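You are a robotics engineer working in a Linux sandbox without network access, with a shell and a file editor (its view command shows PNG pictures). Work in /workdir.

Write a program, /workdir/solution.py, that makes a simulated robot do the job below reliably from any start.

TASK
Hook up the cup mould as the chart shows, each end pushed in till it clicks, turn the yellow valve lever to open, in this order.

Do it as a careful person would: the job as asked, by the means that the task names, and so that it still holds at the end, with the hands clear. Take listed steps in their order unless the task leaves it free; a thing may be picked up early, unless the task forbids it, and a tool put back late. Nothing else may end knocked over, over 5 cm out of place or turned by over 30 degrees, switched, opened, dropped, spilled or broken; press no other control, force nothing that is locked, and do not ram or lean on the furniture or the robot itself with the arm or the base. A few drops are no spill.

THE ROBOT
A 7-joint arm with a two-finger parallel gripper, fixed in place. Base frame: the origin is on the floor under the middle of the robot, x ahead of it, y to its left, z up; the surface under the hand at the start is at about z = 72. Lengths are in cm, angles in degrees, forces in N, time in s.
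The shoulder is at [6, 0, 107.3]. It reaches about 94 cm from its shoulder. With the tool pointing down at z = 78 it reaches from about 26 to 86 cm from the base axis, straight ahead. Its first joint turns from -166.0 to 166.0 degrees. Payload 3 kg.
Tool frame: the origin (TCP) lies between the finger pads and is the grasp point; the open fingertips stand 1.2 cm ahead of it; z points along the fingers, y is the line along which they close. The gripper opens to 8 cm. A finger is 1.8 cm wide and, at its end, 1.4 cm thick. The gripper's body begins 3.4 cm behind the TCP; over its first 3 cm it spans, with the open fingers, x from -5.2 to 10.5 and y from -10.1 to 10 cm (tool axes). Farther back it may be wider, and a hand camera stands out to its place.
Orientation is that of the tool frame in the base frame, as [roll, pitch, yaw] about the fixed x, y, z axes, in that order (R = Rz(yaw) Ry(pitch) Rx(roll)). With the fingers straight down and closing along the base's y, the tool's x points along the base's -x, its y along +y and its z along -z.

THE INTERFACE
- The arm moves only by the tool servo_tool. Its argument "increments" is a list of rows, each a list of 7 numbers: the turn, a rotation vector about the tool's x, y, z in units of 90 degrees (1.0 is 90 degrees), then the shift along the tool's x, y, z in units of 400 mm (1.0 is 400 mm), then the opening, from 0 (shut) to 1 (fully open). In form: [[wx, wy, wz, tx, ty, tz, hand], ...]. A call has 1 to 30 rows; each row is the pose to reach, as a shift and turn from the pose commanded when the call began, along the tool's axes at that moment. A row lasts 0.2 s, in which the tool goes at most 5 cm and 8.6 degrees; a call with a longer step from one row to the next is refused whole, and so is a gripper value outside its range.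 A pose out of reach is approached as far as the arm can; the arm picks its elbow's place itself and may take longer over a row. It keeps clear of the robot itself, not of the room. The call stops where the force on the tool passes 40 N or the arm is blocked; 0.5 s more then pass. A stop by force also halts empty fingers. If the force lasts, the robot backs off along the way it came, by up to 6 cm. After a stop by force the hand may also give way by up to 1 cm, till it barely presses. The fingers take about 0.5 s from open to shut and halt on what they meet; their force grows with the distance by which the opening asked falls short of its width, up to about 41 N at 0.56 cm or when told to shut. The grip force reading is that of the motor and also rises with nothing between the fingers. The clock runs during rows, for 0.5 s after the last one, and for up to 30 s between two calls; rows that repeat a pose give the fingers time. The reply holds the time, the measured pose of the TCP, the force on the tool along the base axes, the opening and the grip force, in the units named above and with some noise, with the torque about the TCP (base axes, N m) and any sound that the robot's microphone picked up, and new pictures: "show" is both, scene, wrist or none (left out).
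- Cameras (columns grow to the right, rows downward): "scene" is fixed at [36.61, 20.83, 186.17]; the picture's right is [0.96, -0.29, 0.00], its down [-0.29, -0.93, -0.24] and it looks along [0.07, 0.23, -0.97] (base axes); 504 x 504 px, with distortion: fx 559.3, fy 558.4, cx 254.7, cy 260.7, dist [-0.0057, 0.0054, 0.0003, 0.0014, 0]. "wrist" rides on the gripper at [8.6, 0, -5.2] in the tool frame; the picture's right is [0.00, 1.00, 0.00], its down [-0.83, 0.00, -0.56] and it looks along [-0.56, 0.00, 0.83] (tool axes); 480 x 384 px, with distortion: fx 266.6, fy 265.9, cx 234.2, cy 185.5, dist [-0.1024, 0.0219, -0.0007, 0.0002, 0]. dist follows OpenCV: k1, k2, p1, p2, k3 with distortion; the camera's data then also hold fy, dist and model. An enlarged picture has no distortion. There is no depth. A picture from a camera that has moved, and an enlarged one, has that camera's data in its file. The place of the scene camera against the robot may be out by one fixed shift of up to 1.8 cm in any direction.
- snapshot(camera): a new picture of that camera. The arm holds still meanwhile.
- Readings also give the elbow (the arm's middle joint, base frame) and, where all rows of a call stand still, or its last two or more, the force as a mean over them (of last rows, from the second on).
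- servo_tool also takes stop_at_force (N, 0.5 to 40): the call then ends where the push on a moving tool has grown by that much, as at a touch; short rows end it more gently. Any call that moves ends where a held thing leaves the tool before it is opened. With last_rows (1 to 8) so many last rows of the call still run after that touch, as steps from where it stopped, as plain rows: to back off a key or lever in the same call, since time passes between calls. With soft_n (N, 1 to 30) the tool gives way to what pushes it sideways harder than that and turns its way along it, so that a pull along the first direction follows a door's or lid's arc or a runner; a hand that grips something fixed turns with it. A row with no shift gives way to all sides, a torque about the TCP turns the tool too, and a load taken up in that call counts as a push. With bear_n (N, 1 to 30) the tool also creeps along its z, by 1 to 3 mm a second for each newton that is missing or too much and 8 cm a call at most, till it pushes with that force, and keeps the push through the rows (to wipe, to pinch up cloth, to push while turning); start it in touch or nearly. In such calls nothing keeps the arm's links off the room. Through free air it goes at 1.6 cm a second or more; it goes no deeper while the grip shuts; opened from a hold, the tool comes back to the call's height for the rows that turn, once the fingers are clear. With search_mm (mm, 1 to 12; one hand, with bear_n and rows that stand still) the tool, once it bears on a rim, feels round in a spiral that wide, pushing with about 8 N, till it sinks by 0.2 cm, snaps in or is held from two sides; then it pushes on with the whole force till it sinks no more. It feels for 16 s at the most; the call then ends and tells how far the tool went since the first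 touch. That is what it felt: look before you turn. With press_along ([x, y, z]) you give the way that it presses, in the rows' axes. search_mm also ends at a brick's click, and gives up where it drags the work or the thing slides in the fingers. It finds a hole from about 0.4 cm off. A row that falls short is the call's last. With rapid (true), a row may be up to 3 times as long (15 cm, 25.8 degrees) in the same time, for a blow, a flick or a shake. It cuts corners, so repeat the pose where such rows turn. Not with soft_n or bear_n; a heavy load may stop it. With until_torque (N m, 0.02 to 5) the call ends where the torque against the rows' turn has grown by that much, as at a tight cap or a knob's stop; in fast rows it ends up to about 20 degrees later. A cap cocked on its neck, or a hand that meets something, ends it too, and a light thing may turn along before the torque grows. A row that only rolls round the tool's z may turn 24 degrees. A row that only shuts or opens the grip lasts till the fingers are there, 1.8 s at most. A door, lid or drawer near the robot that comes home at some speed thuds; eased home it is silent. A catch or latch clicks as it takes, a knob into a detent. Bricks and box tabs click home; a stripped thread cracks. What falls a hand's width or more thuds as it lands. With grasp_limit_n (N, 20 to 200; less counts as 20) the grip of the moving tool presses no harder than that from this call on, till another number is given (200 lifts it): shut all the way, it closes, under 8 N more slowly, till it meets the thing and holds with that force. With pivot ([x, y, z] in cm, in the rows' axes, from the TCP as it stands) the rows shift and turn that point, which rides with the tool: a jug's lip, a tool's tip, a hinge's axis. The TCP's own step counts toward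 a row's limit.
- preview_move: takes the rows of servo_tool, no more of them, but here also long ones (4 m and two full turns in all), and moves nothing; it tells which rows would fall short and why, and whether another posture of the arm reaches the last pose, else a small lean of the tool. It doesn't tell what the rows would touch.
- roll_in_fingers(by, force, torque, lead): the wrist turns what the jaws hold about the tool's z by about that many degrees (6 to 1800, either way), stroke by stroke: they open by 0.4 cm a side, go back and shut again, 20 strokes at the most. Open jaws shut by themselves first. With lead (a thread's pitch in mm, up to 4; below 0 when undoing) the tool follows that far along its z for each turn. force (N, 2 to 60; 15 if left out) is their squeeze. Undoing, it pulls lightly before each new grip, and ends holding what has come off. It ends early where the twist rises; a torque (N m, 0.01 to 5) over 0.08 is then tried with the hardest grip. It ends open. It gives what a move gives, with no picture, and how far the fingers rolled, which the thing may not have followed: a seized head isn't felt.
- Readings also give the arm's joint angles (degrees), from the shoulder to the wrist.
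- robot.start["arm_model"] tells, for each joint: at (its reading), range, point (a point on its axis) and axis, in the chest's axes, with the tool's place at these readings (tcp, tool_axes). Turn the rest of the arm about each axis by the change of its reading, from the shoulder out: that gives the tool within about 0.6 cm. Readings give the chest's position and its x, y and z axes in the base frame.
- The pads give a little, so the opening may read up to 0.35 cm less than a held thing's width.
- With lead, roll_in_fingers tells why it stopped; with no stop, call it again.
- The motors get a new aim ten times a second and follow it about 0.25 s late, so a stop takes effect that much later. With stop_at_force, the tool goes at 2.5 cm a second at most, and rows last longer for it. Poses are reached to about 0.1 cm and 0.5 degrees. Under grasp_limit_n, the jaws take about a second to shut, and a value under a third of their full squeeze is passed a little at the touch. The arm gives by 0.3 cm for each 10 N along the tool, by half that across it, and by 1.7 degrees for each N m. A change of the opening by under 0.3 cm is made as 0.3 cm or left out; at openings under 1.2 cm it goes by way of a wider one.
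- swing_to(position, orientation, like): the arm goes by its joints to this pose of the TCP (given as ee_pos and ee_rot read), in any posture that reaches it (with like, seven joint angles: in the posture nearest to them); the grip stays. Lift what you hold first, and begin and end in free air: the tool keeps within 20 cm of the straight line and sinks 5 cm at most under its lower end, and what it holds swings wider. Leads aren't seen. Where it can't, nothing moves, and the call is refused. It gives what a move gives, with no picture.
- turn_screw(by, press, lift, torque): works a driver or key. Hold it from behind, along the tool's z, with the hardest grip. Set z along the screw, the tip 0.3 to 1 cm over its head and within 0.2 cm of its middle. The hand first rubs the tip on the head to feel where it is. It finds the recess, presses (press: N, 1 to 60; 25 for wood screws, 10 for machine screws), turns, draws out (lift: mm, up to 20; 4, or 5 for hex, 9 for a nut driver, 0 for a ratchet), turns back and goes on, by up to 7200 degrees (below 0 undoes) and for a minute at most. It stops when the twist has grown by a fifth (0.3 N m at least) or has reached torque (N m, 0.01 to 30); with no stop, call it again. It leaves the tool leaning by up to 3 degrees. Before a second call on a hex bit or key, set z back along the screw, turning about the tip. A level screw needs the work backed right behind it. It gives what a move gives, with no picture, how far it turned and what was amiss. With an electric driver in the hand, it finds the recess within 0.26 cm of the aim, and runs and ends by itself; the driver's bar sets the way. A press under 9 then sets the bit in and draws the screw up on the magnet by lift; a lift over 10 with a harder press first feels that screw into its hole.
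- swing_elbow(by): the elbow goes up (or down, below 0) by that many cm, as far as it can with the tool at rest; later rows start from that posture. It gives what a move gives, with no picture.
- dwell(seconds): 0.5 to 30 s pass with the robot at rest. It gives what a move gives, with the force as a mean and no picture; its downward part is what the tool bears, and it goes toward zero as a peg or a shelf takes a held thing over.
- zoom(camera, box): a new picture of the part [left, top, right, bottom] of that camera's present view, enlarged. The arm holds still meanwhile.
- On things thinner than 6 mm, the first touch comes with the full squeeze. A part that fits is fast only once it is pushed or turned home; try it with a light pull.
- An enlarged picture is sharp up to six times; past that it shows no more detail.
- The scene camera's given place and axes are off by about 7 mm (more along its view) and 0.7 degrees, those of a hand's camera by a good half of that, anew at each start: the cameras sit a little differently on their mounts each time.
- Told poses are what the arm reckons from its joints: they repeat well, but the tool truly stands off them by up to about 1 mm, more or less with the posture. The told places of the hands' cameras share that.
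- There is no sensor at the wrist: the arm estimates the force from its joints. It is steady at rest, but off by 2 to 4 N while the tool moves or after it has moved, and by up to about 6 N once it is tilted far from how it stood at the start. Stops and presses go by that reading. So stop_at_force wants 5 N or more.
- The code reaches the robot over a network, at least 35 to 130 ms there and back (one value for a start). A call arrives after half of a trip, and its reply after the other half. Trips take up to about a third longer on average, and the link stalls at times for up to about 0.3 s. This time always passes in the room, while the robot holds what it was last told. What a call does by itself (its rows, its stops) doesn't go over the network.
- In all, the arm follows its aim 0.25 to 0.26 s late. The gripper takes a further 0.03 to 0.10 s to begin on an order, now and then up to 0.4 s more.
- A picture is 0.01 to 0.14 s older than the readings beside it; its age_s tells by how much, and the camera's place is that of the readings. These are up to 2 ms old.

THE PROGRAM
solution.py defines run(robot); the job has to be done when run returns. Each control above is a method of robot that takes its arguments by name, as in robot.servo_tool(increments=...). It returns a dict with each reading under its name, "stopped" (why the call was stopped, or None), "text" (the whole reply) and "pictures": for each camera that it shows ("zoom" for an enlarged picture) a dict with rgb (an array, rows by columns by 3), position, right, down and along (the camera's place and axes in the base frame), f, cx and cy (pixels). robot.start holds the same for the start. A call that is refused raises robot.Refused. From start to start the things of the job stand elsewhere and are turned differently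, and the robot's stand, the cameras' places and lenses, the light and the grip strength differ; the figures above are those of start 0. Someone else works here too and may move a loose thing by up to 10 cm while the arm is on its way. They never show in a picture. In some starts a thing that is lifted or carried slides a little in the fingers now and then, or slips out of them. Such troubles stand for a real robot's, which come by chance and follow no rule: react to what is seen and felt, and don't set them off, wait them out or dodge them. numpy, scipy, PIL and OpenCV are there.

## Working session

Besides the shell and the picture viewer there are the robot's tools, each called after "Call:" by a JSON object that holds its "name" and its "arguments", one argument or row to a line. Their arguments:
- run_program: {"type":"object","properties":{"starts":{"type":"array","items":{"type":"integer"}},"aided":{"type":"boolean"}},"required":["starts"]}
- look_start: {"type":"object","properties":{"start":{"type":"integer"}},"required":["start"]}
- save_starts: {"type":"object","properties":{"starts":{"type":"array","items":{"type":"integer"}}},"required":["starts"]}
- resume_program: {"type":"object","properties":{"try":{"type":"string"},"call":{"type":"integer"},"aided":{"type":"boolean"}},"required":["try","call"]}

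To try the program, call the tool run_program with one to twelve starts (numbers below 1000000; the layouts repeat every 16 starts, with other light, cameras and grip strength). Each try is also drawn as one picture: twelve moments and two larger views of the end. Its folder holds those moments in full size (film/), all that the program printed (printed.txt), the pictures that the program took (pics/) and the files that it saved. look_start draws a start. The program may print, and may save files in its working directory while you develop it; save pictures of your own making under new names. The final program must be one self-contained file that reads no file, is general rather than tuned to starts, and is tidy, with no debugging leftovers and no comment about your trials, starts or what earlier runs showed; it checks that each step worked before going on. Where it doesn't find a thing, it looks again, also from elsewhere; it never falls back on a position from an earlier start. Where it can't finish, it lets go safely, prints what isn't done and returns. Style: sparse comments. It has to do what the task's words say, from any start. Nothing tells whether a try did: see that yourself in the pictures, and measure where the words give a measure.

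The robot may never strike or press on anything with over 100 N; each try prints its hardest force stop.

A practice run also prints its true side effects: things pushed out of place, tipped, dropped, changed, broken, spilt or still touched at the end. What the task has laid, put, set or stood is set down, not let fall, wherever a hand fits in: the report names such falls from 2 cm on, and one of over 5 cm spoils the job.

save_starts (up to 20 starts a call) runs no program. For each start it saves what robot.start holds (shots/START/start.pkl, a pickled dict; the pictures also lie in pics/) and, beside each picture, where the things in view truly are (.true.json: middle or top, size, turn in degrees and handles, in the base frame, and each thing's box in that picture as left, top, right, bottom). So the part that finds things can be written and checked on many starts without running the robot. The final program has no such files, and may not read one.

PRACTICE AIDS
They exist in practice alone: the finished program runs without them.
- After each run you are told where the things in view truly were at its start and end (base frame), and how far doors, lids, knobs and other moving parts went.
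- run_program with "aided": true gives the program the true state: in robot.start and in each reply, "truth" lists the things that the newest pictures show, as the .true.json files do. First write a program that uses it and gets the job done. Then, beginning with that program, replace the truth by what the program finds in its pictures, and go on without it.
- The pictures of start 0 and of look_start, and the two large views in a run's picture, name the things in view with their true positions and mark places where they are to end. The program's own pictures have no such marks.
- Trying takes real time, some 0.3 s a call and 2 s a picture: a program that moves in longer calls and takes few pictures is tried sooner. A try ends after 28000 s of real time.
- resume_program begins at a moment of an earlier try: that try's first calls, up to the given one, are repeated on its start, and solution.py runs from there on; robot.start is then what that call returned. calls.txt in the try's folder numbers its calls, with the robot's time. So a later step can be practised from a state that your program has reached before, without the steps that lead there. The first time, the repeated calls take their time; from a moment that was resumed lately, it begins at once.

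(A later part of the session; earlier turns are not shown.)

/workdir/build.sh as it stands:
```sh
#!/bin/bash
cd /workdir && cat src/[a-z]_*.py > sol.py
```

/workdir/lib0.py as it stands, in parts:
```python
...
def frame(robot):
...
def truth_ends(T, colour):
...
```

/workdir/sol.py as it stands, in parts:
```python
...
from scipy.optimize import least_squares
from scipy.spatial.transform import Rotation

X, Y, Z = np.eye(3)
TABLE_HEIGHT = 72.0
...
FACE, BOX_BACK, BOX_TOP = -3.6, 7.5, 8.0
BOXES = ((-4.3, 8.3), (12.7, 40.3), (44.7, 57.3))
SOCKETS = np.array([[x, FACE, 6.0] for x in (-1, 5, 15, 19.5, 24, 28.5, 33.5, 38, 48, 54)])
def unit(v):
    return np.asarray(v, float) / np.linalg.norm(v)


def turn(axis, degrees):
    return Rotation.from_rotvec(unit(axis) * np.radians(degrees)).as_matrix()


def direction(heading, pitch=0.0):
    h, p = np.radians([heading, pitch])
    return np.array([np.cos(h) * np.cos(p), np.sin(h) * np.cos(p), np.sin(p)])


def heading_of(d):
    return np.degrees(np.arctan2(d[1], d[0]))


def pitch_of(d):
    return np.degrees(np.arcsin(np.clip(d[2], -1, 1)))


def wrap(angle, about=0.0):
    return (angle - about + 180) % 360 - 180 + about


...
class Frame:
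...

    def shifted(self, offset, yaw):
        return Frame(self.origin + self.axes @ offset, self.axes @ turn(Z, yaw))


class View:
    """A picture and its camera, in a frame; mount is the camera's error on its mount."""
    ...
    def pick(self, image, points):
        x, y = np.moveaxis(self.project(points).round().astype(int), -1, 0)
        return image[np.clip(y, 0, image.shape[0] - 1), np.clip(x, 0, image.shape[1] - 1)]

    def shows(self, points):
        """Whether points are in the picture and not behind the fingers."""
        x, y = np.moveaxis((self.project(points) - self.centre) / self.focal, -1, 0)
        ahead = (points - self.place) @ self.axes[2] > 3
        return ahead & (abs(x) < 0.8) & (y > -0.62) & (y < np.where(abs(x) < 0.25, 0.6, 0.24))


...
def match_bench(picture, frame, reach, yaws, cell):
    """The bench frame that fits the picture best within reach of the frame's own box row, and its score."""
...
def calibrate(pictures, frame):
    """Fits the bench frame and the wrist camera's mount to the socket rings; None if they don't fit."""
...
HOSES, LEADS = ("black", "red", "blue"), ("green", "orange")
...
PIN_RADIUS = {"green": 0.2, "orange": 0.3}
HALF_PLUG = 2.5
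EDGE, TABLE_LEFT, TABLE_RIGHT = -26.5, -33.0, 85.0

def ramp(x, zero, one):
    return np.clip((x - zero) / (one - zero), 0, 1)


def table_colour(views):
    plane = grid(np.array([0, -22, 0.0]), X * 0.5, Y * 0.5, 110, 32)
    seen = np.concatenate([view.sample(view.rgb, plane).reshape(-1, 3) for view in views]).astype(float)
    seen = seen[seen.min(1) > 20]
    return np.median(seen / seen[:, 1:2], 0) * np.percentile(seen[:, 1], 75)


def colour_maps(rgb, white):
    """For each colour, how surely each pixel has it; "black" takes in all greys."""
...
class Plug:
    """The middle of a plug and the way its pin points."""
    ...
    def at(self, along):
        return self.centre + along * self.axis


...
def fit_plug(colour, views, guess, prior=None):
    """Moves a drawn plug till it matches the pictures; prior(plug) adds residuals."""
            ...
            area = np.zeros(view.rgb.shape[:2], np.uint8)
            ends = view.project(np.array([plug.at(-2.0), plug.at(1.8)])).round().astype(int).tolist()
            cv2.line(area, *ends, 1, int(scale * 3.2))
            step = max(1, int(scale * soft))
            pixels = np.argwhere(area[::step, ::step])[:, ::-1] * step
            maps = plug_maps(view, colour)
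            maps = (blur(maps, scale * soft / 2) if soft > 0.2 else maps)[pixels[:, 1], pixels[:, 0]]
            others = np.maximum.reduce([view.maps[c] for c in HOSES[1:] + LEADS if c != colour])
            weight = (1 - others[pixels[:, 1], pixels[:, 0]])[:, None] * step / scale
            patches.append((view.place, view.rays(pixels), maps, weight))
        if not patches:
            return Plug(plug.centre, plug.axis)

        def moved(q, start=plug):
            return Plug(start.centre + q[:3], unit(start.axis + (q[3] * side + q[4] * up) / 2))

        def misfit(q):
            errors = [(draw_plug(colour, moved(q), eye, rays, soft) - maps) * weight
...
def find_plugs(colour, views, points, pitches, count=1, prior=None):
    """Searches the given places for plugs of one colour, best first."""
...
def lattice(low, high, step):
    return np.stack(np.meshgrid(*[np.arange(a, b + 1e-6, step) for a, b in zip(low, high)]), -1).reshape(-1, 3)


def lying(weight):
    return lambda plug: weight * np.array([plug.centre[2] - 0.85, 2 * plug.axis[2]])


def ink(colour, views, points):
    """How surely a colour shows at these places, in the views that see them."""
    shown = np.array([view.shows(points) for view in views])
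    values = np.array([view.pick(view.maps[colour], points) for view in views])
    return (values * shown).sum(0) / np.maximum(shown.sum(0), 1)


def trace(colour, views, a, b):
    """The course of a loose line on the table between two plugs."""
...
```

View /workdir/tmp/m.png

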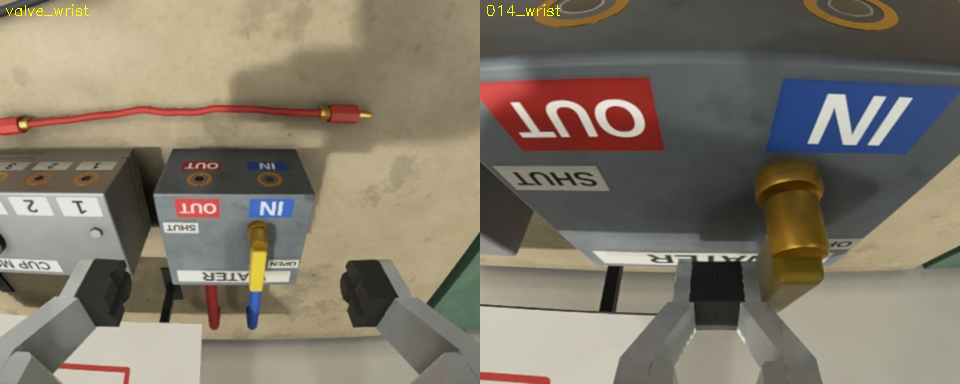

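```bash
cd /workdir && python - <<'E'
s=open('src/a_base.py').read()
s=s.replace('''from scipy.spatial.transform import Rotation
''','''from scipy.spatial import cKDTree
from scipy.spatial.transform import Rotation
''')
s=s.replace('''    def shifted(self, offset, yaw):
        return Frame(self.origin + self.axes @ offset, self.axes @ turn(Z, yaw))
''','''    def shifted(self, offset, yaw=0.0):
        """Shifted and turned along its own axes."""
        return Frame(self.origin + self.axes @ offset, self.axes @ turn(Z, yaw))

    def raised(self, by):
        return Frame(self.origin + by * Z, self.axes)

    def inside(self, other):
        return Frame((self.origin - other.origin) @ other.axes, other.axes.T @ self.axes)
''')
s=s.replace("np.where(abs(x) < 0.25, 0.6, 0.24)","np.where(abs(x) < 0.25, 0.7, 0.24)")
open('src/a_base.py','w').write(s)
s=open('src/c_see.py').read()
s=s.replace("[:, None] * step / scale\n","[:, None] * step / np.sqrt(scale * 10)\n")
s=s.replace('HALF_PLUG = 2.5\n','LENGTH = {"black": 26.6, "red": 33.6, "blue": 32.5, "green": 28.5, "orange": 34.5}\n')
open('src/c_see.py','w').write(s)
E
cat > src/d_arm.py <<'E'


# Moving

SHOULDER = np.array([6, 0, 107.3])
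CLEAR_HEIGHT = 14.0


class Trouble(Exception):
    """A step didn't work."""


def upright(place, heading, tilt=0.0):
    """A tool pose with the camera behind the heading and the fingers tilted towards it."""
    x, z = -direction(heading, tilt), direction(heading, tilt - 90)
    return Frame(np.array(place, float), np.column_stack([x, np.cross(z, x), z]))


class Arm:
    """The robot, with its poses in the bench frame."""

    def __init__(self, robot, bench):
        self.robot, self.bench = robot, bench
        self.reply, self.opening = robot.start, 8.0

    @property
    def tool(self):
        axes = Rotation.from_euler("xyz", self.reply["ee_rot"], degrees=True).as_matrix()
        return Frame(np.array(self.reply["ee_pos"], float), axes)

    @property
    def pose(self):
        return self.tool.inside(self.bench)

    @property
    def shoulder(self):
        return (SHOULDER - self.bench.origin) @ self.bench.axes

    @property
    def width(self):
        return self.reply["gripper_width"]

    def coordinates(self, pose):
        """Place, lean and heading; the heading is counted within the last joint's range."""
        lean = np.cross(-Z, pose.axes[:, 2])
        lean *= np.arccos(np.clip(-pose.axes[2, 2], -1, 1)) / max(np.linalg.norm(lean), 1e-9)
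        heading = heading_of(Rotation.from_rotvec(-lean).apply(-pose.axes[:, 0]))
        return np.r_[pose.origin, np.degrees(lean[:2]), wrap(heading, heading_of(pose.origin - self.shoulder) + 45)]

    def steps(self, poses, step, angle):
        way, a = [], self.coordinates(self.pose)
        for b in map(self.coordinates, poses):
            turning = np.linalg.norm(b[3:5] - a[3:5]) + abs(b[5] - a[5])
            count = int(max(np.linalg.norm(b[:3] - a[:3]) / step, turning / angle)) + 1
            for q in np.linspace(a, b, count + 1)[1:]:
                lean = Rotation.from_rotvec(np.radians([q[3], q[4], 0])).as_matrix()
                way.append(Frame(q[:3], lean @ upright(q[:3], q[5]).axes))
            a = b
        return way

    def rows(self, way):
        here = self.pose
        return [np.r_[Rotation.from_matrix(step.axes).as_rotvec() / (np.pi / 2), step.origin / 40,
                      self.opening / 8].tolist() for step in (pose.inside(here) for pose in way)]

    def reaches(self, poses):
        way = self.steps(poses, 40, 70)
        keep = np.unique(np.linspace(0, len(way) - 1, 30).round().astype(int))
        try:
            return "fall short" not in self.robot.preview_move(increments=self.rows([way[k] for k in keep]))["text"]
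        except self.robot.Refused:
            return False

    def move(self, *poses, step=4.5, angle=8.0, **options):
        """Goes through the poses; tells whether it got to the last one."""
        for _ in range(12):
            way = self.steps(poses, step, angle)
            self.reply = self.robot.servo_tool(increments=self.rows((way + way[-1:])[:30]), **options)
            if self.reply["stopped"] or np.linalg.norm(self.pose.origin - way[:30][-1].origin) > 1.0:
                return False
            if len(way) < 30:
                return True
            passed = sum(len(self.steps(poses[:k], step, angle)) == 0 for k in ())
        return False
E
python - <<'E'
s=open('/workdir/src/d_arm.py').read()
i=s.index("    def move(self")
s=s[:i]+'''    def move(self, *poses, step=4.5, angle=8.0, **options):
        """Goes through the poses; tells whether it got to the last one."""
        way = self.steps(poses, step, angle)
        while way:
            part, way = way[:29], way[29:]
            self.reply = self.robot.servo_tool(increments=self.rows(part + part[-1:]), **options)
            off = part[-1].inside(self.pose)
            if self.reply["stopped"] or np.linalg.norm(off.origin) > 1.0 or np.trace(off.axes) < 2.995:
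                return False
            way = way and self.steps(way[:1], 4.9, 8.5) + way[1:]
        return True

    def stay(self, rows, **options):
        self.reply = self.robot.servo_tool(increments=[[0.0] * 6 + [self.opening / 8]] * rows, **options)

    def grip(self, opening):
        self.opening = opening
        self.stay(3)

    def travel(self, pose, opening):
        """Goes there over the top of the boxes, with an empty hand."""
        here = self.pose
        height = max(CLEAR_HEIGHT, min(here.origin[2], pose.origin[2]))
        way = [p.raised(height - p.origin[2]) for p in (here, pose) if p.origin[2] < height]
        if here.origin[2] < height and opening != self.opening:
            self.move(way.pop(0))
        self.opening = opening
        return self.move(*way, pose)

    def picture(self, camera="wrist"):
        return self.robot.snapshot(camera=camera)["pictures"][camera]
'''
open('/workdir/src/d_arm.py','w').write(s)
E
cat > src/e_plan.py <<'E'


# Planning grasps

HAND = np.concatenate([lattice(low, high, 0.85) for low, high in (
    ((-1.7, -10.2, -4.25), (1.7, 10.2, -3.4)), ((-2.55, -10.2, -8.4), (2.55, 10.2, -5.0)),
    ((-5.3, -3.4, -8.1), (-2.7, 3.4, -4.7)), ((2.4, -1.7, -8.4), (10.9, 1.7, -5.0)))])
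READY, SEATED = -3.4 * Y, -1.1 * Y


@dataclass
class Line:
    """A hose or lead that isn't hooked up: its free plugs, and its course on the table."""
    colour: str
    plugs: list
    course: np.ndarray

    def beads(self):
        """Spheres (x, y, z, radius) that cover it."""
        spheres = [np.r_[plug.at(s), radius] for plug in self.plugs
                   for s, radius in ((-2.1, 0.55), (-1.1, 0.92), (-0.3, 0.92), (0.5, 0.92), (1.6, 0.4), (2.2, 0.4))]
        return np.vstack([np.c_[self.course, np.full(len(self.course), 0.38)], *spheres])


@dataclass
class Grasp:
    """The tool's pose and opening, and the plug as it then lies in the tool's frame."""
    pose: Frame
    opening: float
    held: Plug
    cost: float

    def on(self, plug, before):
        """The same grasp on a plug that isn't quite where it was before."""
        axes = rotation_between(before.axis, plug.axis) @ self.pose.axes
        return Grasp(Frame(plug.centre - axes @ self.held.centre, axes), self.opening, self.held, self.cost)


def rotation_between(a, b):
    return Rotation.align_vectors([b], [a])[0].as_matrix()


def holding(held, centre, axis, roll=0.0):
    """The tool pose that puts a plug, held by its sides, at this place."""
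    def basis(along, across):
        normal = unit(np.cross(along, across))
        return np.column_stack([along, np.cross(normal, along), normal])

    jaws = turn(axis, roll) @ np.cross(Z, axis) * -np.sign(held.axis[0])
    axes = basis(axis, jaws) @ basis(held.axis, Y).T
    return Frame(centre - axes @ held.centre, axes)


def hangs(plug):
    return plug.centre[1] < EDGE - 1 or plug.centre[2] > 3.5


def side_grasps(plug):
    """Grasps that leave the pin free: the camera behind the plug or ahead of it, the fingers leaning to the pin."""
    if hangs(plug):
        ways = [(ahead, lean, roll, abs(lean - 22) / 8 + abs(roll) / 12 + (ahead < 0))
                for ahead in (1, -1) for lean in (12, 22, 30) for roll in (0, 25, -25, 45, -45, 65, -65)]
    else:
        ways = [(-1, 12, 0, 0), (-1, 23, 0, 1.5), (-1, 2, 0, 2), (1, 12, 0, 3), (1, 23, 0, 4)]
    for ahead, lean, roll, cost in ways:
        sin, cos = np.sin(np.radians(lean)), np.cos(np.radians(lean))
        axis = np.array([ahead * cos, 0, sin])
        depth = 0.5 if hangs(plug) else 1.2 - (0.68 - 0.9 * sin) / cos
        held = Plug(depth * Z + 0.4 * axis, axis)
        yield Grasp(holding(held, plug.centre, plug.axis, roll), 4.4 if hangs(plug) else 2.7, held, cost)


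def end_grasps(plug):
    """Grasps on the two shoulders of the body, which fit close to the boxes and between other lines."""
    for side, tilt in itertools.product((1, -1), (15, 25, 35, 0, -15)):
        heading = heading_of(plug.axis)
        axes = rotation_between(direction(heading), plug.axis) @ upright(Z, heading - 90 * side, tilt).axes
        held = Plug(1.68 * Z + 0.3 * side * Y, side * Y)
        facing = direction(heading - 90 * side)[1]
        yield Grasp(Frame(plug.centre - axes @ held.centre, axes), 4.2, held, 2 + abs(tilt - 15) / 10 - 2 * facing)


class Room:
    """What stands in the hand's way: boxes, table, the plugs that are in, and loose lines."""

    def __init__(self, filled, loops, lines):
        blocks = [((a, FACE, 0), (b, BOX_BACK, BOX_TOP)) for a, b in BOXES]
        blocks += [((-0.8, -0.8, 8), (4.8, 0.8, 11.3)), ((24.2, -0.8, 8), (28.8, 3.8, 9.3)),
                   ((TABLE_LEFT, EDGE, -6), (TABLE_RIGHT, 30, 0))]
        blocks += [(SOCKETS[k] - (0.9, 4.0, 0.9), SOCKETS[k] + (0.9, 0, 0.9)) for k in filled]
        self.low, self.high = np.array(blocks, float).transpose(1, 0, 2)
        self.loops, self.lines = loops, lines
        self.beads = np.vstack([line.beads() for line in lines] + [[0, 0, -99, 0]])

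    def gap(self, points):
        near = ((self.low < points.max(0) + 1) & (self.high > points.min(0) - 1)).all(1)
        return np.maximum(self.low[near] - points[:, None], points[:, None] - self.high[near]).max(2).min(initial=1)

    def admits(self, pose, opening, margin=0.0):
        """Whether the hand fits there."""
        tips = lattice((-0.9, 0, -2.2), (0.9, 1.7, 1.2), 0.85) + [0, opening / 2, 0]
        fingers = np.vstack([tips, tips * [1, -1, 1]]) * [1, 1, 1]
        if (self.gap(fingers @ pose.axes.T + pose.origin) < 0.03
                or self.gap(HAND @ pose.axes.T + pose.origin) < 0.35 + margin):
            return False
        x, y, z = ((self.beads[:, :3] - pose.origin) @ pose.axes).T
        outside = np.array([abs(x) - 0.9 - margin, abs(y) - opening / 2 - 1.5 - margin, z - 1.2])
        return (np.linalg.norm(np.maximum(outside, 0), axis=0) > self.beads[:, 3]).all()

    def in_loop(self, point):
        return any(SOCKETS[a, 0] - 2 < point[0] < SOCKETS[b, 0] + 2 and point[1] > -19 for a, b in self.loops)

    def grasps(self, plug, kinds, margin=0.0):
        return (grasp for kind in kinds for grasp in kind(plug) if self.admits(grasp.pose, grasp.opening, margin))

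    def offers(self, plug, kinds, margin=0.0):
        return not self.in_loop(plug.centre) and next(self.grasps(plug, kinds, margin), None) is not None


def lies_on(top, bottom, views):
    """Whether one line crosses over another."""
    distance, _ = cKDTree(bottom.course[:, :2]).query(top.course[:, :2])
    crossing = top.course[distance < 0.35] * [1, 1, 0] + 0.8 * Z
    return len(crossing) > 0 and ink(top.colour, views, crossing).sum() > ink(bottom.colour, views, crossing).sum()


def first_way(colour, grasp, socket):
    """Lifts a whole line clear of the others and lowers it with its plug before the socket."""
    top, x = LENGTH[colour] + 3, socket[0]
    if colour in HOSES:
        stops = [((x, -13, top), 90), ((x, -13, 9), 90)]
    else:
        stops = [((x - 10, -13, top), 35), ((x - 3, -10, 14), 60)]
    stops += [(socket + READY + 2 * Z, 90), (socket + READY, 90)]
    return [grasp.pose.raised(top)] + [holding(grasp.held, np.array(p, float), direction(h)) for p, h in stops]


def second_way(colour, grasp, plug, anchor, socket):
    """Leads the free plug round in an arc about the line's other end, to before its socket."""
    side = np.sign(socket[0] - anchor[0])
    hub = (anchor + READY) * [1, 1, 0]
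    rear = plug.at(-2.5) * [1, 1, 0] - hub
    start = [np.linalg.norm(rear), wrap(heading_of(rear), -90), wrap(heading_of(plug.axis), -90)]
    end = [abs(socket[0] - anchor[0]), -90 + 90 * side, -90 + 180 * side]
    way = []
    for t in np.linspace(0.1, 1, 7):
        radius, bearing, heading = np.array(start) * (1 - t) + np.array(end) * t
        centre = hub + radius * direction(bearing) + 2.5 * (1 - t) * direction(heading) + 9.5 * Z
        centre[1] = min(centre[1], hub[1])
        way.append(holding(grasp.held, centre, direction(heading)))
    return way + [holding(grasp.held, socket + READY, Y)]


def new_places(line, plug, room, sooner, anchor, shoulder):
    """Places to lay one plug of a line, cheapest first: cost, middle, and the turn on the way there."""
    spots = lattice((TABLE_LEFT + 8, EDGE + 3, 0.85), (TABLE_RIGHT - 8, FACE - 3, 0.85), 1.0)
    if anchor is None:
        far = next(p for p in line.plugs if p is not plug).centre * [1, 1, 0] + 0.85 * Z
        span = np.linalg.norm(plug.centre - far)
        slack = np.linalg.norm(spots - far, axis=1) - span
        spots = spots[(slack > -0.7) & (slack < 22)]
        old = heading_of(plug.centre - far)
    else:
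        slack = np.linalg.norm((spots - anchor)[:, :2], axis=1) - LENGTH[line.colour]
        spots = spots[(slack > -9) & (slack < -3.5)]
        far, span = anchor * [1, 1, 0] - 8 * Y + 0.85 * Z, 15.0
        old = heading_of(plug.axis)
    axes = (spots - far) / np.linalg.norm(spots - far, axis=1, keepdims=True)
    turns = wrap(heading_of(axes.T) - old)
    costs = (0.15 * np.linalg.norm(spots - plug.centre, axis=1) + 0.03 * abs(turns)
             + 1.5 * np.maximum(EDGE + 6 - spots[:, 1], 0)
             + 2 * np.maximum(np.linalg.norm((spots - shoulder)[:, :2], axis=1) - 75, 0))
    courses = spots[:, None] - np.linspace(-2, span + 2, 40)[:, None] * axes[:, None]
    for other in room.lines:
        apart = cKDTree(other.beads()[:, :2]).query(courses[..., :2])[0].min(1)
        costs += ramp(apart, 2.5, 1.0) * (40 if other.colour in sooner else 2)
    return [(costs[k], spots[k], turns[k]) for k in np.argsort(costs) if abs(turns[k]) < 70]
E
cat > src/f_job.py <<'E'


# The job

# Each loop is made after those that it is to lie over.
ORDER = ("black", "red", "blue", "green", "orange")


class Job:
    def __init__(self, robot):
        self.arm = Arm(robot, Frame(np.array([20, 0, TABLE_HEIGHT]), np.eye(3)))
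        self.mount = self.white = None
        self.sockets = {}
        self.filled = set()
        self.shifts = dict.fromkeys(ORDER, 0)
        self.valve_open = False

    # Looking

    def look(self, frame=None):
        view = View(self.arm.picture(), frame or self.arm.bench, self.mount)
        view.maps = colour_maps(view.rgb, self.white)
        return view

    def look_from(self, place, heading, tilt):
        self.arm.travel(upright(place, heading, tilt), 8.0)
        return self.look()

    def find_bench(self):
        arm = self.arm
        base, home = arm.bench, arm.pose
        for swing in (0, -35, 35, -70, 70):
            arm.bench = base
            about = turn(Z, swing)
            arm.move(Frame(arm.shoulder + about @ (home.origin - arm.shoulder), about @ home.axes))
            for camera in ("scene", "wrist"):
                bench, score = match_bench(arm.picture(camera), base, 90, range(0, 360, 2), 0.5)
                if score > 0.45 and self.measure_bench(bench):
                    return
        raise Trouble("the mould wasn't found")

    def measure_bench(self, rough):
        arm = self.arm
        arm.bench = rough
        arm.move(upright((26, -17, 31), 90, 35))
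        pictures = [arm.picture()]
        arm.bench, score = match_bench(pictures[0], rough, 6, np.arange(-4, 4.1, 0.5), 0.2)
        if score < 0.35:
            return False
        for place, heading, tilt in (((12, -12, 14), 50, 0), ((26, -14, 14), 90, 20), ((40, -12, 14), 130, 0)):
            arm.move(upright(place, heading, tilt))
            pictures.append(arm.picture())
        fit = calibrate(pictures, arm.bench)
        if fit is None:
            arm.move(arm.pose.raised(20))
            return False
        arm.bench, self.mount = fit
        views = [View(picture, *fit) for picture in pictures]
        self.white = table_colour(views[1:])
        self.read_sockets(views[0])
        return True

    def read_sockets(self, view):
        others = (self.look_from((x, y, 30), 90, 38) for x, y in ((26, -14), (22, -20), (30, -18)))
        colours = next(filter(None, map(read_chart, itertools.chain([view], others))), None)
        if colours is None:
            raise Trouble("the chart couldn't be read")
        self.sockets = {colour: [k for k, c in enumerate(colours) if c == colour] for colour in ORDER}

    def anchor(self, colour):
        return next((SOCKETS[k] for k in self.sockets[colour] if k in self.filled), None)

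    def done(self, colour):
        return self.filled.issuperset(self.sockets[colour])

    def survey(self, attempt):
        """The lines that still have a plug on the table, and the views of them."""
        shift = (0, 5, -5)[attempt % 3]
        stations = sorted((-5, 26, 57), reverse=self.arm.pose.origin[0] > 26)
        views = [self.look_from((x + shift, -18, 26), 90, -10) for x in stations]
        table = lattice((TABLE_LEFT + 1, EDGE, 0.85), (TABLE_RIGHT - 1, 6, 0.85), 0.4)
        table = table[(table[:, 1] < FACE - 0.8) | (table[:, 0] < BOXES[0][0] - 3) | (table[:, 0] > BOXES[2][1] + 3)]
        lines = {}
        for colour in itertools.filterfalse(self.done, ORDER):
            anchor = self.anchor(colour)
            plugs = find_plugs(colour, views, table, [0], 2 if anchor is None else 1, lying(1.5))
            if plugs and anchor is not None:
                lines[colour] = Line(colour, plugs, np.linspace(plugs[0].at(-3), plugs[0].at(-12), 30))
            elif plugs:
                if len(plugs) < 2 or np.linalg.norm(plugs[0].centre - plugs[1].centre) > LENGTH[colour] + 3:
                    plugs = [plugs[0], Plug(plugs[0].at(-LENGTH[colour]), -plugs[0].axis)]
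                lines[colour] = Line(colour, plugs, trace(colour, views, *plugs))
        return lines, views

    def find_hanging(self, colour, attempt):
        """The free plug of a line that springs out from its socket and over the table's edge."""
        x = self.anchor(colour)[0]
        reach, height = ((7, 5), (10, 8), (5, 3))[attempt % 3]
        views = [self.look_from((x - side * reach, EDGE - 2.5, height), 90 - 45 * side, 0) for side in (1, -1)]
        space = lattice((x - 14, EDGE - 13, -17), (x + 14, EDGE + 2, 3), 0.5)
        space = space[views[0].shows(space) & views[1].shows(space) & ((space[:, 1] < EDGE) | (space[:, 2] > 0))]
        plugs = find_plugs(colour, views, space, range(-75, 1, 15))
        return ({colour: Line(colour, plugs, np.zeros((0, 3)))} if plugs else {}), views

    def look_in_hand(self, colour, held):
        """Where the plug now lies in the fingers."""
        view = self.look(self.arm.tool)

        def between_pads(plug, trust=0.6):
            return np.r_[6 * plug.centre[1], 12 * plug.axis[1],
                         trust * (plug.centre - held.centre), 2 * trust * (plug.axis - held.axis)]

        seen = fit_plug(colour, [view], held, between_pads)
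        return seen if seen.score > 0.55 else held

    # Handling

    def room(self, lines, without, also=None):
        """The obstacles for a grasp on one line; also names a line to count as hooked up."""
        loops = [self.sockets[c] for c in ORDER if self.done(c) or c == also]
        filled = self.filled.union(*loops)
        return Room(filled, loops, [line for c, line in lines.items() if c not in (without, also)])

    def take(self, colour, plug, grasp, views):
        """Looks at the plug once more from close by and grips it."""
        arm = self.arm
        if not arm.travel(grasp.pose.shifted(-7 * Z), 8.0):
            raise Trouble(f"the hand didn't get over the {colour} plug")
        view = self.look()
        prior = None if hangs(plug) else lying(0.5)
        alone = fit_plug(colour, [view], plug, lambda p: 0.7 * (p.centre - plug.centre))
        if alone.score < 0.6 or np.linalg.norm(alone.centre - plug.centre) > 1.0:
            raise Trouble(f"the {colour} plug is no longer where it was")
        seen = fit_plug(colour, views + [view], alone, prior)
        if not hangs(plug) and seen.centre[2] < 1.02 and abs(seen.axis[2]) < 0.1:
            seen = fit_plug(colour, views + [view], seen, lying(30))
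        grasp = grasp.on(seen, plug)
        arm.opening = grasp.opening
        arm.move(grasp.pose.shifted(-4 * Z), step=1.0)
        arrived = arm.move(grasp.pose, step=0.5, stop_at_force=10)
        if arrived or np.linalg.norm(arm.pose.origin - grasp.pose.origin) < 0.25:
            arm.grip(0.0)
            if 2.4 < arm.width < 3.8 if abs(grasp.held.axis[1]) > 0.5 else 1.4 < arm.width < 1.9:
                return seen, grasp
        self.let_go(grasp.opening)
        raise Trouble(f"the {colour} plug wasn't gripped")

    def let_go(self, opening):
        self.arm.grip(opening)
        self.arm.move(self.arm.pose.shifted(-4 * Z), step=1.5)

    def carry(self, way, **pace):
        arrived = self.arm.move(*way, **pace)
        if self.arm.width < 1.2:
            self.arm.grip(2.7)
            raise Trouble("a plug slipped out of the fingers")
        return arrived

    def shift(self, line, lines, views, first):
        """Lays a plug down where it can be taken by its sides, off the lines that come before it."""
        colour, anchor = line.colour, self.anchor(line.colour)
        self.shifts[colour] += 1
        now = self.room(lines, colour)
        later = self.room(lines, colour, also=first if first != colour else None)
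        plans = []
        for plug in line.plugs:
            grasps = sorted(now.grasps(plug, (side_grasps, end_grasps)), key=lambda g: g.cost) if plug.score else []
            places = new_places(line, plug, now, ORDER[:ORDER.index(colour)], anchor, self.arm.shoulder)
            fitting = (place for place in places if grasps
                       and later.offers(Plug(place[1], turn(Z, place[2]) @ plug.axis), (side_grasps,), 0.6))
            for (cost, spot, angle), grasp in itertools.product(itertools.islice(fitting, 3), grasps[:6]):
                goal = Plug(spot, turn(Z, angle) @ direction(heading_of(plug.axis)))
                if now.admits(grasp.on(goal, plug).pose, grasp.opening):
                    plans.append((cost + grasp.cost + 30 * now.in_loop(plug.centre), plug, grasp, goal))
        for _, plug, grasp, goal in sorted(plans, key=lambda plan: plan[0])[:12]:
            down = grasp.on(goal, plug).pose.raised(0.1)
            if self.arm.reaches([grasp.pose.raised(7), grasp.pose, down.raised(7), down]):
                _, grasp = self.take(colour, plug, grasp, views)
                self.carry([grasp.pose.shifted(-2 * Z), grasp.pose.raised(6), down.raised(6), down.raised(2)], step=2.5)
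                self.arm.move(down, step=0.5, stop_at_force=10)
                return self.let_go(grasp.opening)
        raise Trouble(f"there is no way to move the {colour} line")

    def in_the_way(self, colour, lines, views):
        """A line that lies on this one, or that its loop would shut in."""
        for other in lines.values():
            if other.colour == colour or self.shifts[other.colour] >= 2 or self.anchor(other.colour) is not None:
                continue
            room = self.room(lines, other.colour, also=colour)
            if lies_on(other, lines[colour], views) or not any(
                    room.offers(plug, (side_grasps, end_grasps)) for plug in other.plugs):
                return other
        return None

    def plan_plugging(self, line, lines, socket):
        """The best plug, grasp and way to the socket that the arm can follow, or None."""
        colour, anchor = line.colour, self.anchor(line.colour)
        room, bare = self.room(lines, colour), self.room({}, colour)
        plans = []
        for plug in line.plugs:
            for grasp in room.grasps(plug, (side_grasps,)) if plug.score else ():
                seated = holding(grasp.held, socket + SEATED, Y)
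                swing = self.arm.coordinates(seated)[5] - self.arm.coordinates(grasp.pose)[5]
                if anchor is None:
                    cost = abs(swing) / 40 + abs(plug.centre[0] - socket[0]) / 15
                else:
                    wanted = -90 + 180 * np.sign(socket[0] - anchor[0]) - wrap(heading_of(plug.axis), -90)
                    cost = 20 * (abs(swing - wanted) > 150)
                if bare.admits(seated, 2.6) and not (room.in_loop(plug.centre) and self.shifts[colour] < 2):
                    plans.append((cost + grasp.cost, plug, grasp, seated))
        for _, plug, grasp, seated in sorted(plans, key=lambda plan: plan[0])[:30]:
            way = self.way_to(colour, plug, grasp, socket)
            hover = grasp.pose.shifted(-7 * Z)
            if self.arm.reaches([hover.raised(7), hover, grasp.pose.shifted(0.5 * Z), *way, seated.shifted(Z)]):
                return plug, grasp
        return None

    def way_to(self, colour, plug, grasp, socket):
        anchor = self.anchor(colour)
        rest = first_way(colour, grasp, socket) if anchor is None else second_way(colour, grasp, plug, anchor, socket)
        return [grasp.pose.shifted(-2 * Z)] + rest

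    def push_home(self, colour, held, socket):
        """Pushes the held plug in; tells whether it clicked."""
        arm = self.arm
        for lift in (0.0, 0.4, -0.4, 0.0):
            held = self.look_in_hand(colour, held)
            self.carry([holding(held, socket + READY + lift * Z, Y)], step=1.0, angle=4)
            for force, search in ((26, {"search_mm": 5}), (30, {})):
                arm.stay(10, bear_n=force, press_along=arm.pose.axes[1].tolist(), **search)
                pose = arm.pose
                missing = (socket + SEATED - pose.origin - pose.axes @ held.centre)[1]
                if "snap" in arm.reply["text"] and missing < 0.6:
                    return True
                if missing > 1.0:
                    break
            if missing < 0.3 and not arm.move(Frame(pose.origin - 1.5 * Y, pose.axes), step=0.3, stop_at_force=8):
                return arm.width > 1.2
            self.carry([holding(held, socket + READY, Y)], step=0.7)
        return False

    def plug_in(self, colour, k, attempt):
        """One go at filling a socket: either plugs an end in or moves a line to make that possible."""
        socket, anchor = SOCKETS[k], self.anchor(colour)
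        searches = [lambda: self.survey(attempt)]
        if anchor is not None:
            searches.insert(int(colour in LEADS), lambda: self.find_hanging(colour, attempt))
        for search in searches:
            lines, views = search()
            if colour in lines:
                break
        else:
            raise Trouble(f"no free {colour} plug was found")
        other = self.in_the_way(colour, lines, views) if anchor is None else None
        plan = None if other else self.plan_plugging(lines[colour], lines, socket)
        if plan is None:
            return self.shift(other or lines[colour], lines, views, colour)
        plug, grasp = self.take(colour, *plan, views)
        way = self.way_to(colour, plug, grasp, socket)
        if self.carry(way, step=3.5, angle=7) and self.push_home(colour, grasp.held, socket):
            self.filled.add(k)
            return self.let_go(2.7)
        nearest = np.argmin([np.linalg.norm(pose.origin - self.arm.pose.origin) for pose in way])
        self.carry(way[nearest::-1], step=3.5, angle=7)
        self.arm.move(grasp.pose, step=0.5, stop_at_force=10)
        self.let_go(grasp.opening)
        raise Trouble(f"the {colour} plug didn't go in")

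    def hook_up(self, colour):
        for k in self.sockets[colour][::1 if colour in HOSES else -1]:
            for attempt in range(9):
                if k in self.filled:
                    break
                try:
                    self.plug_in(colour, k, attempt)
                except Trouble as trouble:
                    print(f"again: {trouble}")
            if k not in self.filled:
                return

    def check_plugs(self):
        """Looks at every socket and counts as empty those without their plug home."""
        views = [self.look_from((x, -7, 16), 90, -5) for x in (46, 33, 20, 7)]
        for colour, k in [(c, k) for c in ORDER for k in self.sockets[c] if k in self.filled]:
            home = Plug(SOCKETS[k] + SEATED, Y)

            def in_socket(plug):
                return np.r_[3 * (plug.centre - home.centre)[::2], 6 * (plug.axis - Y)]

            seen = fit_plug(colour, views, home, in_socket)
            if seen.score < 0.4 or seen.centre[1] < home.centre[1] - 0.6:
                self.filled.remove(k)

    def lever_angle(self):
        views = [self.look_from((x, -8, 20), 90, 5) for x in (6, -2)]
        angles = np.arange(-20, 111)
        bars = np.array([[r * direction(angle) + 10.9 * Z for r in np.linspace(2, 4.2, 8)] for angle in angles])
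        cover = ndimage.gaussian_filter1d(np.min([view.pick(view.maps["brass"], bars) for view in views], 0).mean(1), 6)
        if cover.max() < 0.3:
            raise Trouble("the valve lever wasn't found")
        return angles[cover.argmax()]

    def open_valve(self):
        """Pushes the lever round to its stop with the shut fingers."""
        arm = self.arm

        def beside(angle):
            push = direction(angle + 90)
            stand_off = 0.6 + 1.6 * abs(push[0]) + 0.9 * abs(push[1])
            return upright(3.4 * direction(angle) - stand_off * push + [0, -0.45, 10.6], 90, 22)

        for further in (0, 0, 6, 12):
            angle = self.lever_angle()
            if angle > 83 and further:
                break
            arm.travel(beside(angle - 15).raised(4), 0.0)
            arm.move(beside(angle - 15), step=0.5, stop_at_force=10)
            arm.move(*map(beside, np.linspace(angle, 103 + further, 12)), step=0.5, stop_at_force=18)
            arm.move(beside(80), beside(80).raised(5), step=1.0)
            if self.lever_angle() > 83:
                self.valve_open = True
                return


def run(robot):
    job = Job(robot)
    try:
        job.find_bench()
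        for _ in range(2):
            for colour in ORDER:
                job.hook_up(colour)
            job.check_plugs()
            if len(job.filled) == len(SOCKETS):
                job.open_valve()
                break
    except (Trouble, robot.Refused) as trouble:
        print(f"stopped: {trouble}")
    arm = job.arm
    if arm.opening == 0:
        job.let_go(4.4)
    arm.move(arm.pose.raised(max(25 - arm.pose.origin[2], 0)))
    missing = [colour for colour in ORDER if not job.sockets or not job.done(colour)]
    if missing:
        print(f"not hooked up: {', '.join(missing)}")
    print("all hooked up and the valve is open" if job.valve_open else "the valve isn't open")
E
./build.sh; python -c "import sol"
cat > dev.py <<'E'
"""Development wrapper: logs steps, compares with the truth when aided, saves views."""
import sys, pickle, time, traceback
sys.path.insert(0, '/workdir')
import numpy as np, cv2
import sol
from sol import *
from lib0 import truth_ends
np.set_printoptions(precision=2, suppress=True, linewidth=200)
LOG = []; S = {}
def log(*a):
    LOG.append(' '.join(str(x) for x in a))
    with open('log.txt', 'a') as f: f.write(LOG[-1] + '\n')
def ps(p): return '%s h%.0f p%.0f s%.2f' % (p.centre, heading_of(p.axis), pitch_of(p.axis), p.score)
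def err(colour, p, frame):
    try: E = truth_ends(S['truth'], colour)
    except Exception: return ''
    if not E: return ''
    c, d = min([((c - frame.origin) @ frame.axes, d @ frame.axes) for c, d in E], key=lambda e: np.linalg.norm(e[0] - p.centre))
    return 'ERR mm %s deg %.0f' % (np.round((p.centre - c) * 10).astype(int), np.degrees(np.arccos(min(1, d @ p.axis))))
class Spy:
    def __init__(s, r): s.r = r; s.start = r.start; s.Refused = r.Refused; s.n = 0
    def __getattr__(s, name):
        def call(**kw):
            rep = getattr(s.r, name)(**kw); s.n += 1
            if name == 'preview_move':
                if 'short' in rep['text']: log('   preview', len(kw['increments']), rep['text'][17:130])
                return rep
            if rep.get('truth'): S['truth'] = rep['truth']
            if name != 'snapshot':
                heard = [l for l in rep['text'].split('\n') if 'heard' in l or 'reach' in l]
                if rep['stopped'] or heard: log('   #%d' % s.n, name, {k: v for k, v in kw.items() if k not in ('increments', 'press_along')}, (rep['stopped'] or '')[:110], heard, 'F', rep['ft_force'], 'w', rep['gripper_width'], 'q', np.round(rep['joint angles']).astype(int).tolist())
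            return rep
        return call
def wrap_(cls, name, after):
    f = getattr(cls, name)
    def g(self, *a, **k):
        try: r = f(self, *a, **k)
        except Trouble as e: log('  TROUBLE in', name, e); raise
        after(self, r, *a, **k); return r
    setattr(cls, name, g)
def keep(job, name, obj):
    pickle.dump((obj, job.arm.bench, S.get('truth'), job.filled, job.sockets, job.arm.shoulder), open('%03d_%s.pkl' % (job.arm.robot.n, name), 'wb'))
def slim(views):
    out = []
    for v in views:
        w = View.__new__(View); w.__dict__ = {k: x for k, x in v.__dict__.items() if k != 'maps'}; out.append(w)
    return out
def on_lines(name):
    def f(job, r, *a):
        log('#%d t%.0f' % (job.arm.robot.n, job.arm.reply['clock']), name, '; '.join(c + ' ' + ' '.join('(%.0f,%.0f,%.1f|%.0f|%.1f)' % (*p.centre, heading_of(p.axis), p.score) for p in l.plugs) for c, l in r[0].items()),
            *([ps(l.plugs[0]) + err(c, l.plugs[0], job.arm.bench) for c, l in r[0].items()] if name == 'hanging' else []))
        keep(job, name, (r[0], slim(r[1]), job.white))
    return f
wrap_(Job, 'survey', on_lines('survey')); wrap_(Job, 'find_hanging', on_lines('hanging'))
wrap_(Job, 'take', lambda j, r, c, p, g, v: log('  #%d took' % j.arm.robot.n, c, ps(r[0]), err(c, r[0], j.arm.bench), 'held', g.held.axis, 'tool z', g.pose.axes[:, 2], 'w', j.arm.width, 'q', np.round(j.arm.reply['joint angles']).astype(int).tolist()))
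_look = Job.look
def look(self, frame=None):
    S['view'] = _look(self, frame); return S['view']
Job.look = look
def in_hand(j, r, c, h):
    log('  #%d in hand' % j.arm.robot.n, r.centre - h.centre, r.axis - h.axis, 's%.2f' % r.score, 'fit', err(c, r, j.arm.tool), '| prior', err(c, h, j.arm.tool))
    keep(j, 'hand', (c, h, slim([S['view']]), j.white, j.arm.tool))
wrap_(Job, 'look_in_hand', in_hand)
wrap_(Job, 'push_home', lambda j, r, c, h, s: log('  #%d push' % j.arm.robot.n, c, s[0], r, 'off', j.arm.pose.origin + j.arm.pose.axes @ h.centre - s - SEATED))
wrap_(Job, 'shift', lambda j, r, l, ls, v, f: log('  shifted', l.colour, 'for', f, 'to', j.arm.pose.origin))
wrap_(Job, 'carry', lambda *a, **k: None); wrap_(Job, 'plug_in', lambda *a, **k: None)
wrap_(Job, 'check_plugs', lambda j, r: log('#%d check' % j.arm.robot.n, sorted(j.filled)))
wrap_(Job, 'lever_angle', lambda j, r: log('#%d lever' % j.arm.robot.n, r))
wrap_(Job, 'measure_bench', lambda j, r, b: log('#%d bench' % j.arm.robot.n, r, j.arm.bench.origin, j.mount, 'shoulder', j.arm.shoulder, j.sockets))
_fit = sol.fit_plug
def fit(colour, views, guess, prior=None):
    r = _fit(colour, views, guess, prior)
    if prior and prior.__name__ == 'in_socket': log('  seat', colour, ps(r))
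    return r
sol.fit_plug = fit
def run(robot):
    sol.run(Spy(robot))
E
cat > solution.py <<'E'
import sys
sys.path.insert(0, '/workdir')
from dev import run
E
```

```text
(no output)
```

Call:
{"name": "run_program", "arguments": {
  "starts": [11],
  "aided": true
}}

```text
start 11: the program ran to its end; ended at 1131 s after 585 calls; force stops 0; side effects: hk green line a on the floor; hk green line b on the floor; picture: runs/014_start11/film.png
truly, at the start (base frame, cm): red hose middle [26.8, 59.8, 72.5]; red coupling middle [15.9, 72.5, 72.8], turned 103.0 degrees; red coupling middle [37.8, 47.0, 72.8], turned -45.0 degrees; blue hose middle [24.8, 52.0, 72.5]; blue coupling middle [13.5, 63.8, 72.8], turned -157.0 degrees; blue coupling middle [36.2, 40.3, 72.8], turned -92.0 degrees; black hose middle [44.2, 49.2, 72.6]; black coupling middle [34.6, 58.4, 72.8], turned -43.0 degrees; black coupling middle [53.8, 40.0, 72.8], turned 136.0 degrees; green lead middle [59.8, 26.6, 72.5]; green plug middle [49.2, 36.2, 72.8], turned 37.0 degrees; green plug middle [70.4, 17.1, 72.8], turned 56.0 degrees; orange lead middle [61.1, 19.9, 72.4]; orange plug middle [47.5, 30.5, 72.8], turned 49.0 degrees; orange plug middle [74.7, 9.2, 72.8], turned 58.0 degrees; yellow valve lever middle [37.3, 68.9, 82.1], turned to 0.0 degrees (shut 0.0, open 90.0)
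truly, at the end (base frame, cm): red hose middle [37.1, 51.3, 77.4]; red coupling middle [36.0, 63.5, 78.0], turned -135.0 degrees; red coupling middle [49.4, 50.2, 78.0], turned -51.0 degrees; blue hose middle [31.6, 56.3, 77.7]; blue coupling middle [31.7, 67.8, 78.0], turned -129.0 degrees; blue coupling middle [42.9, 56.5, 78.0], turned 78.0 degrees; black hose middle [37.9, 43.5, 75.3]; black coupling middle [46.2, 53.3, 77.9], turned -90.0 degrees; black coupling middle [33.3, 32.3, 70.7], turned -104.0 degrees; orange lead middle [57.9, 30.6, 77.1]; orange plug middle [56.1, 43.4, 78.0], turned 134.0 degrees; orange plug middle [70.6, 28.9, 78.0], turned 3.0 degrees; yellow valve lever middle [37.3, 68.9, 82.1], turned to 0.0 degrees (shut 0.0, open 90.0)
truly, parts that move: yellow valve lever turns from 0 (shut) to 90 (open) degrees: 0 at the start, 0 to 0 on the way, 0 at the end
again: the green plug wasn't gripped
again: the green plug wasn't gripped
again: the green plug wasn't gripped
again: the green plug wasn't gripped
again: the green plug wasn't gripped
again: the green plug wasn't gripped
again: the green plug wasn't gripped
again: the green plug wasn't gripped
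again: the green plug wasn't gripped
again: the orange plug wasn't gripped
again: the orange plug wasn't gripped
again: the black plug is no longer where it was
again: there is no way to move the black line
again: there is no way to move the black line
again: the black plug is no longer where it was
again: no free black plug was found
again: the black plug didn't go in
again: the black plug is no longer where it was
again: the black plug didn't go in
again: no free green plug was found
again: no free green plug was found
again: no free green plug was found
again: no free green plug was found
again: no free green plug was found
again: no free green plug was found
again: no free green plug was found
again: no free green plug was found
not hooked up: black, green
the valve isn't open
```

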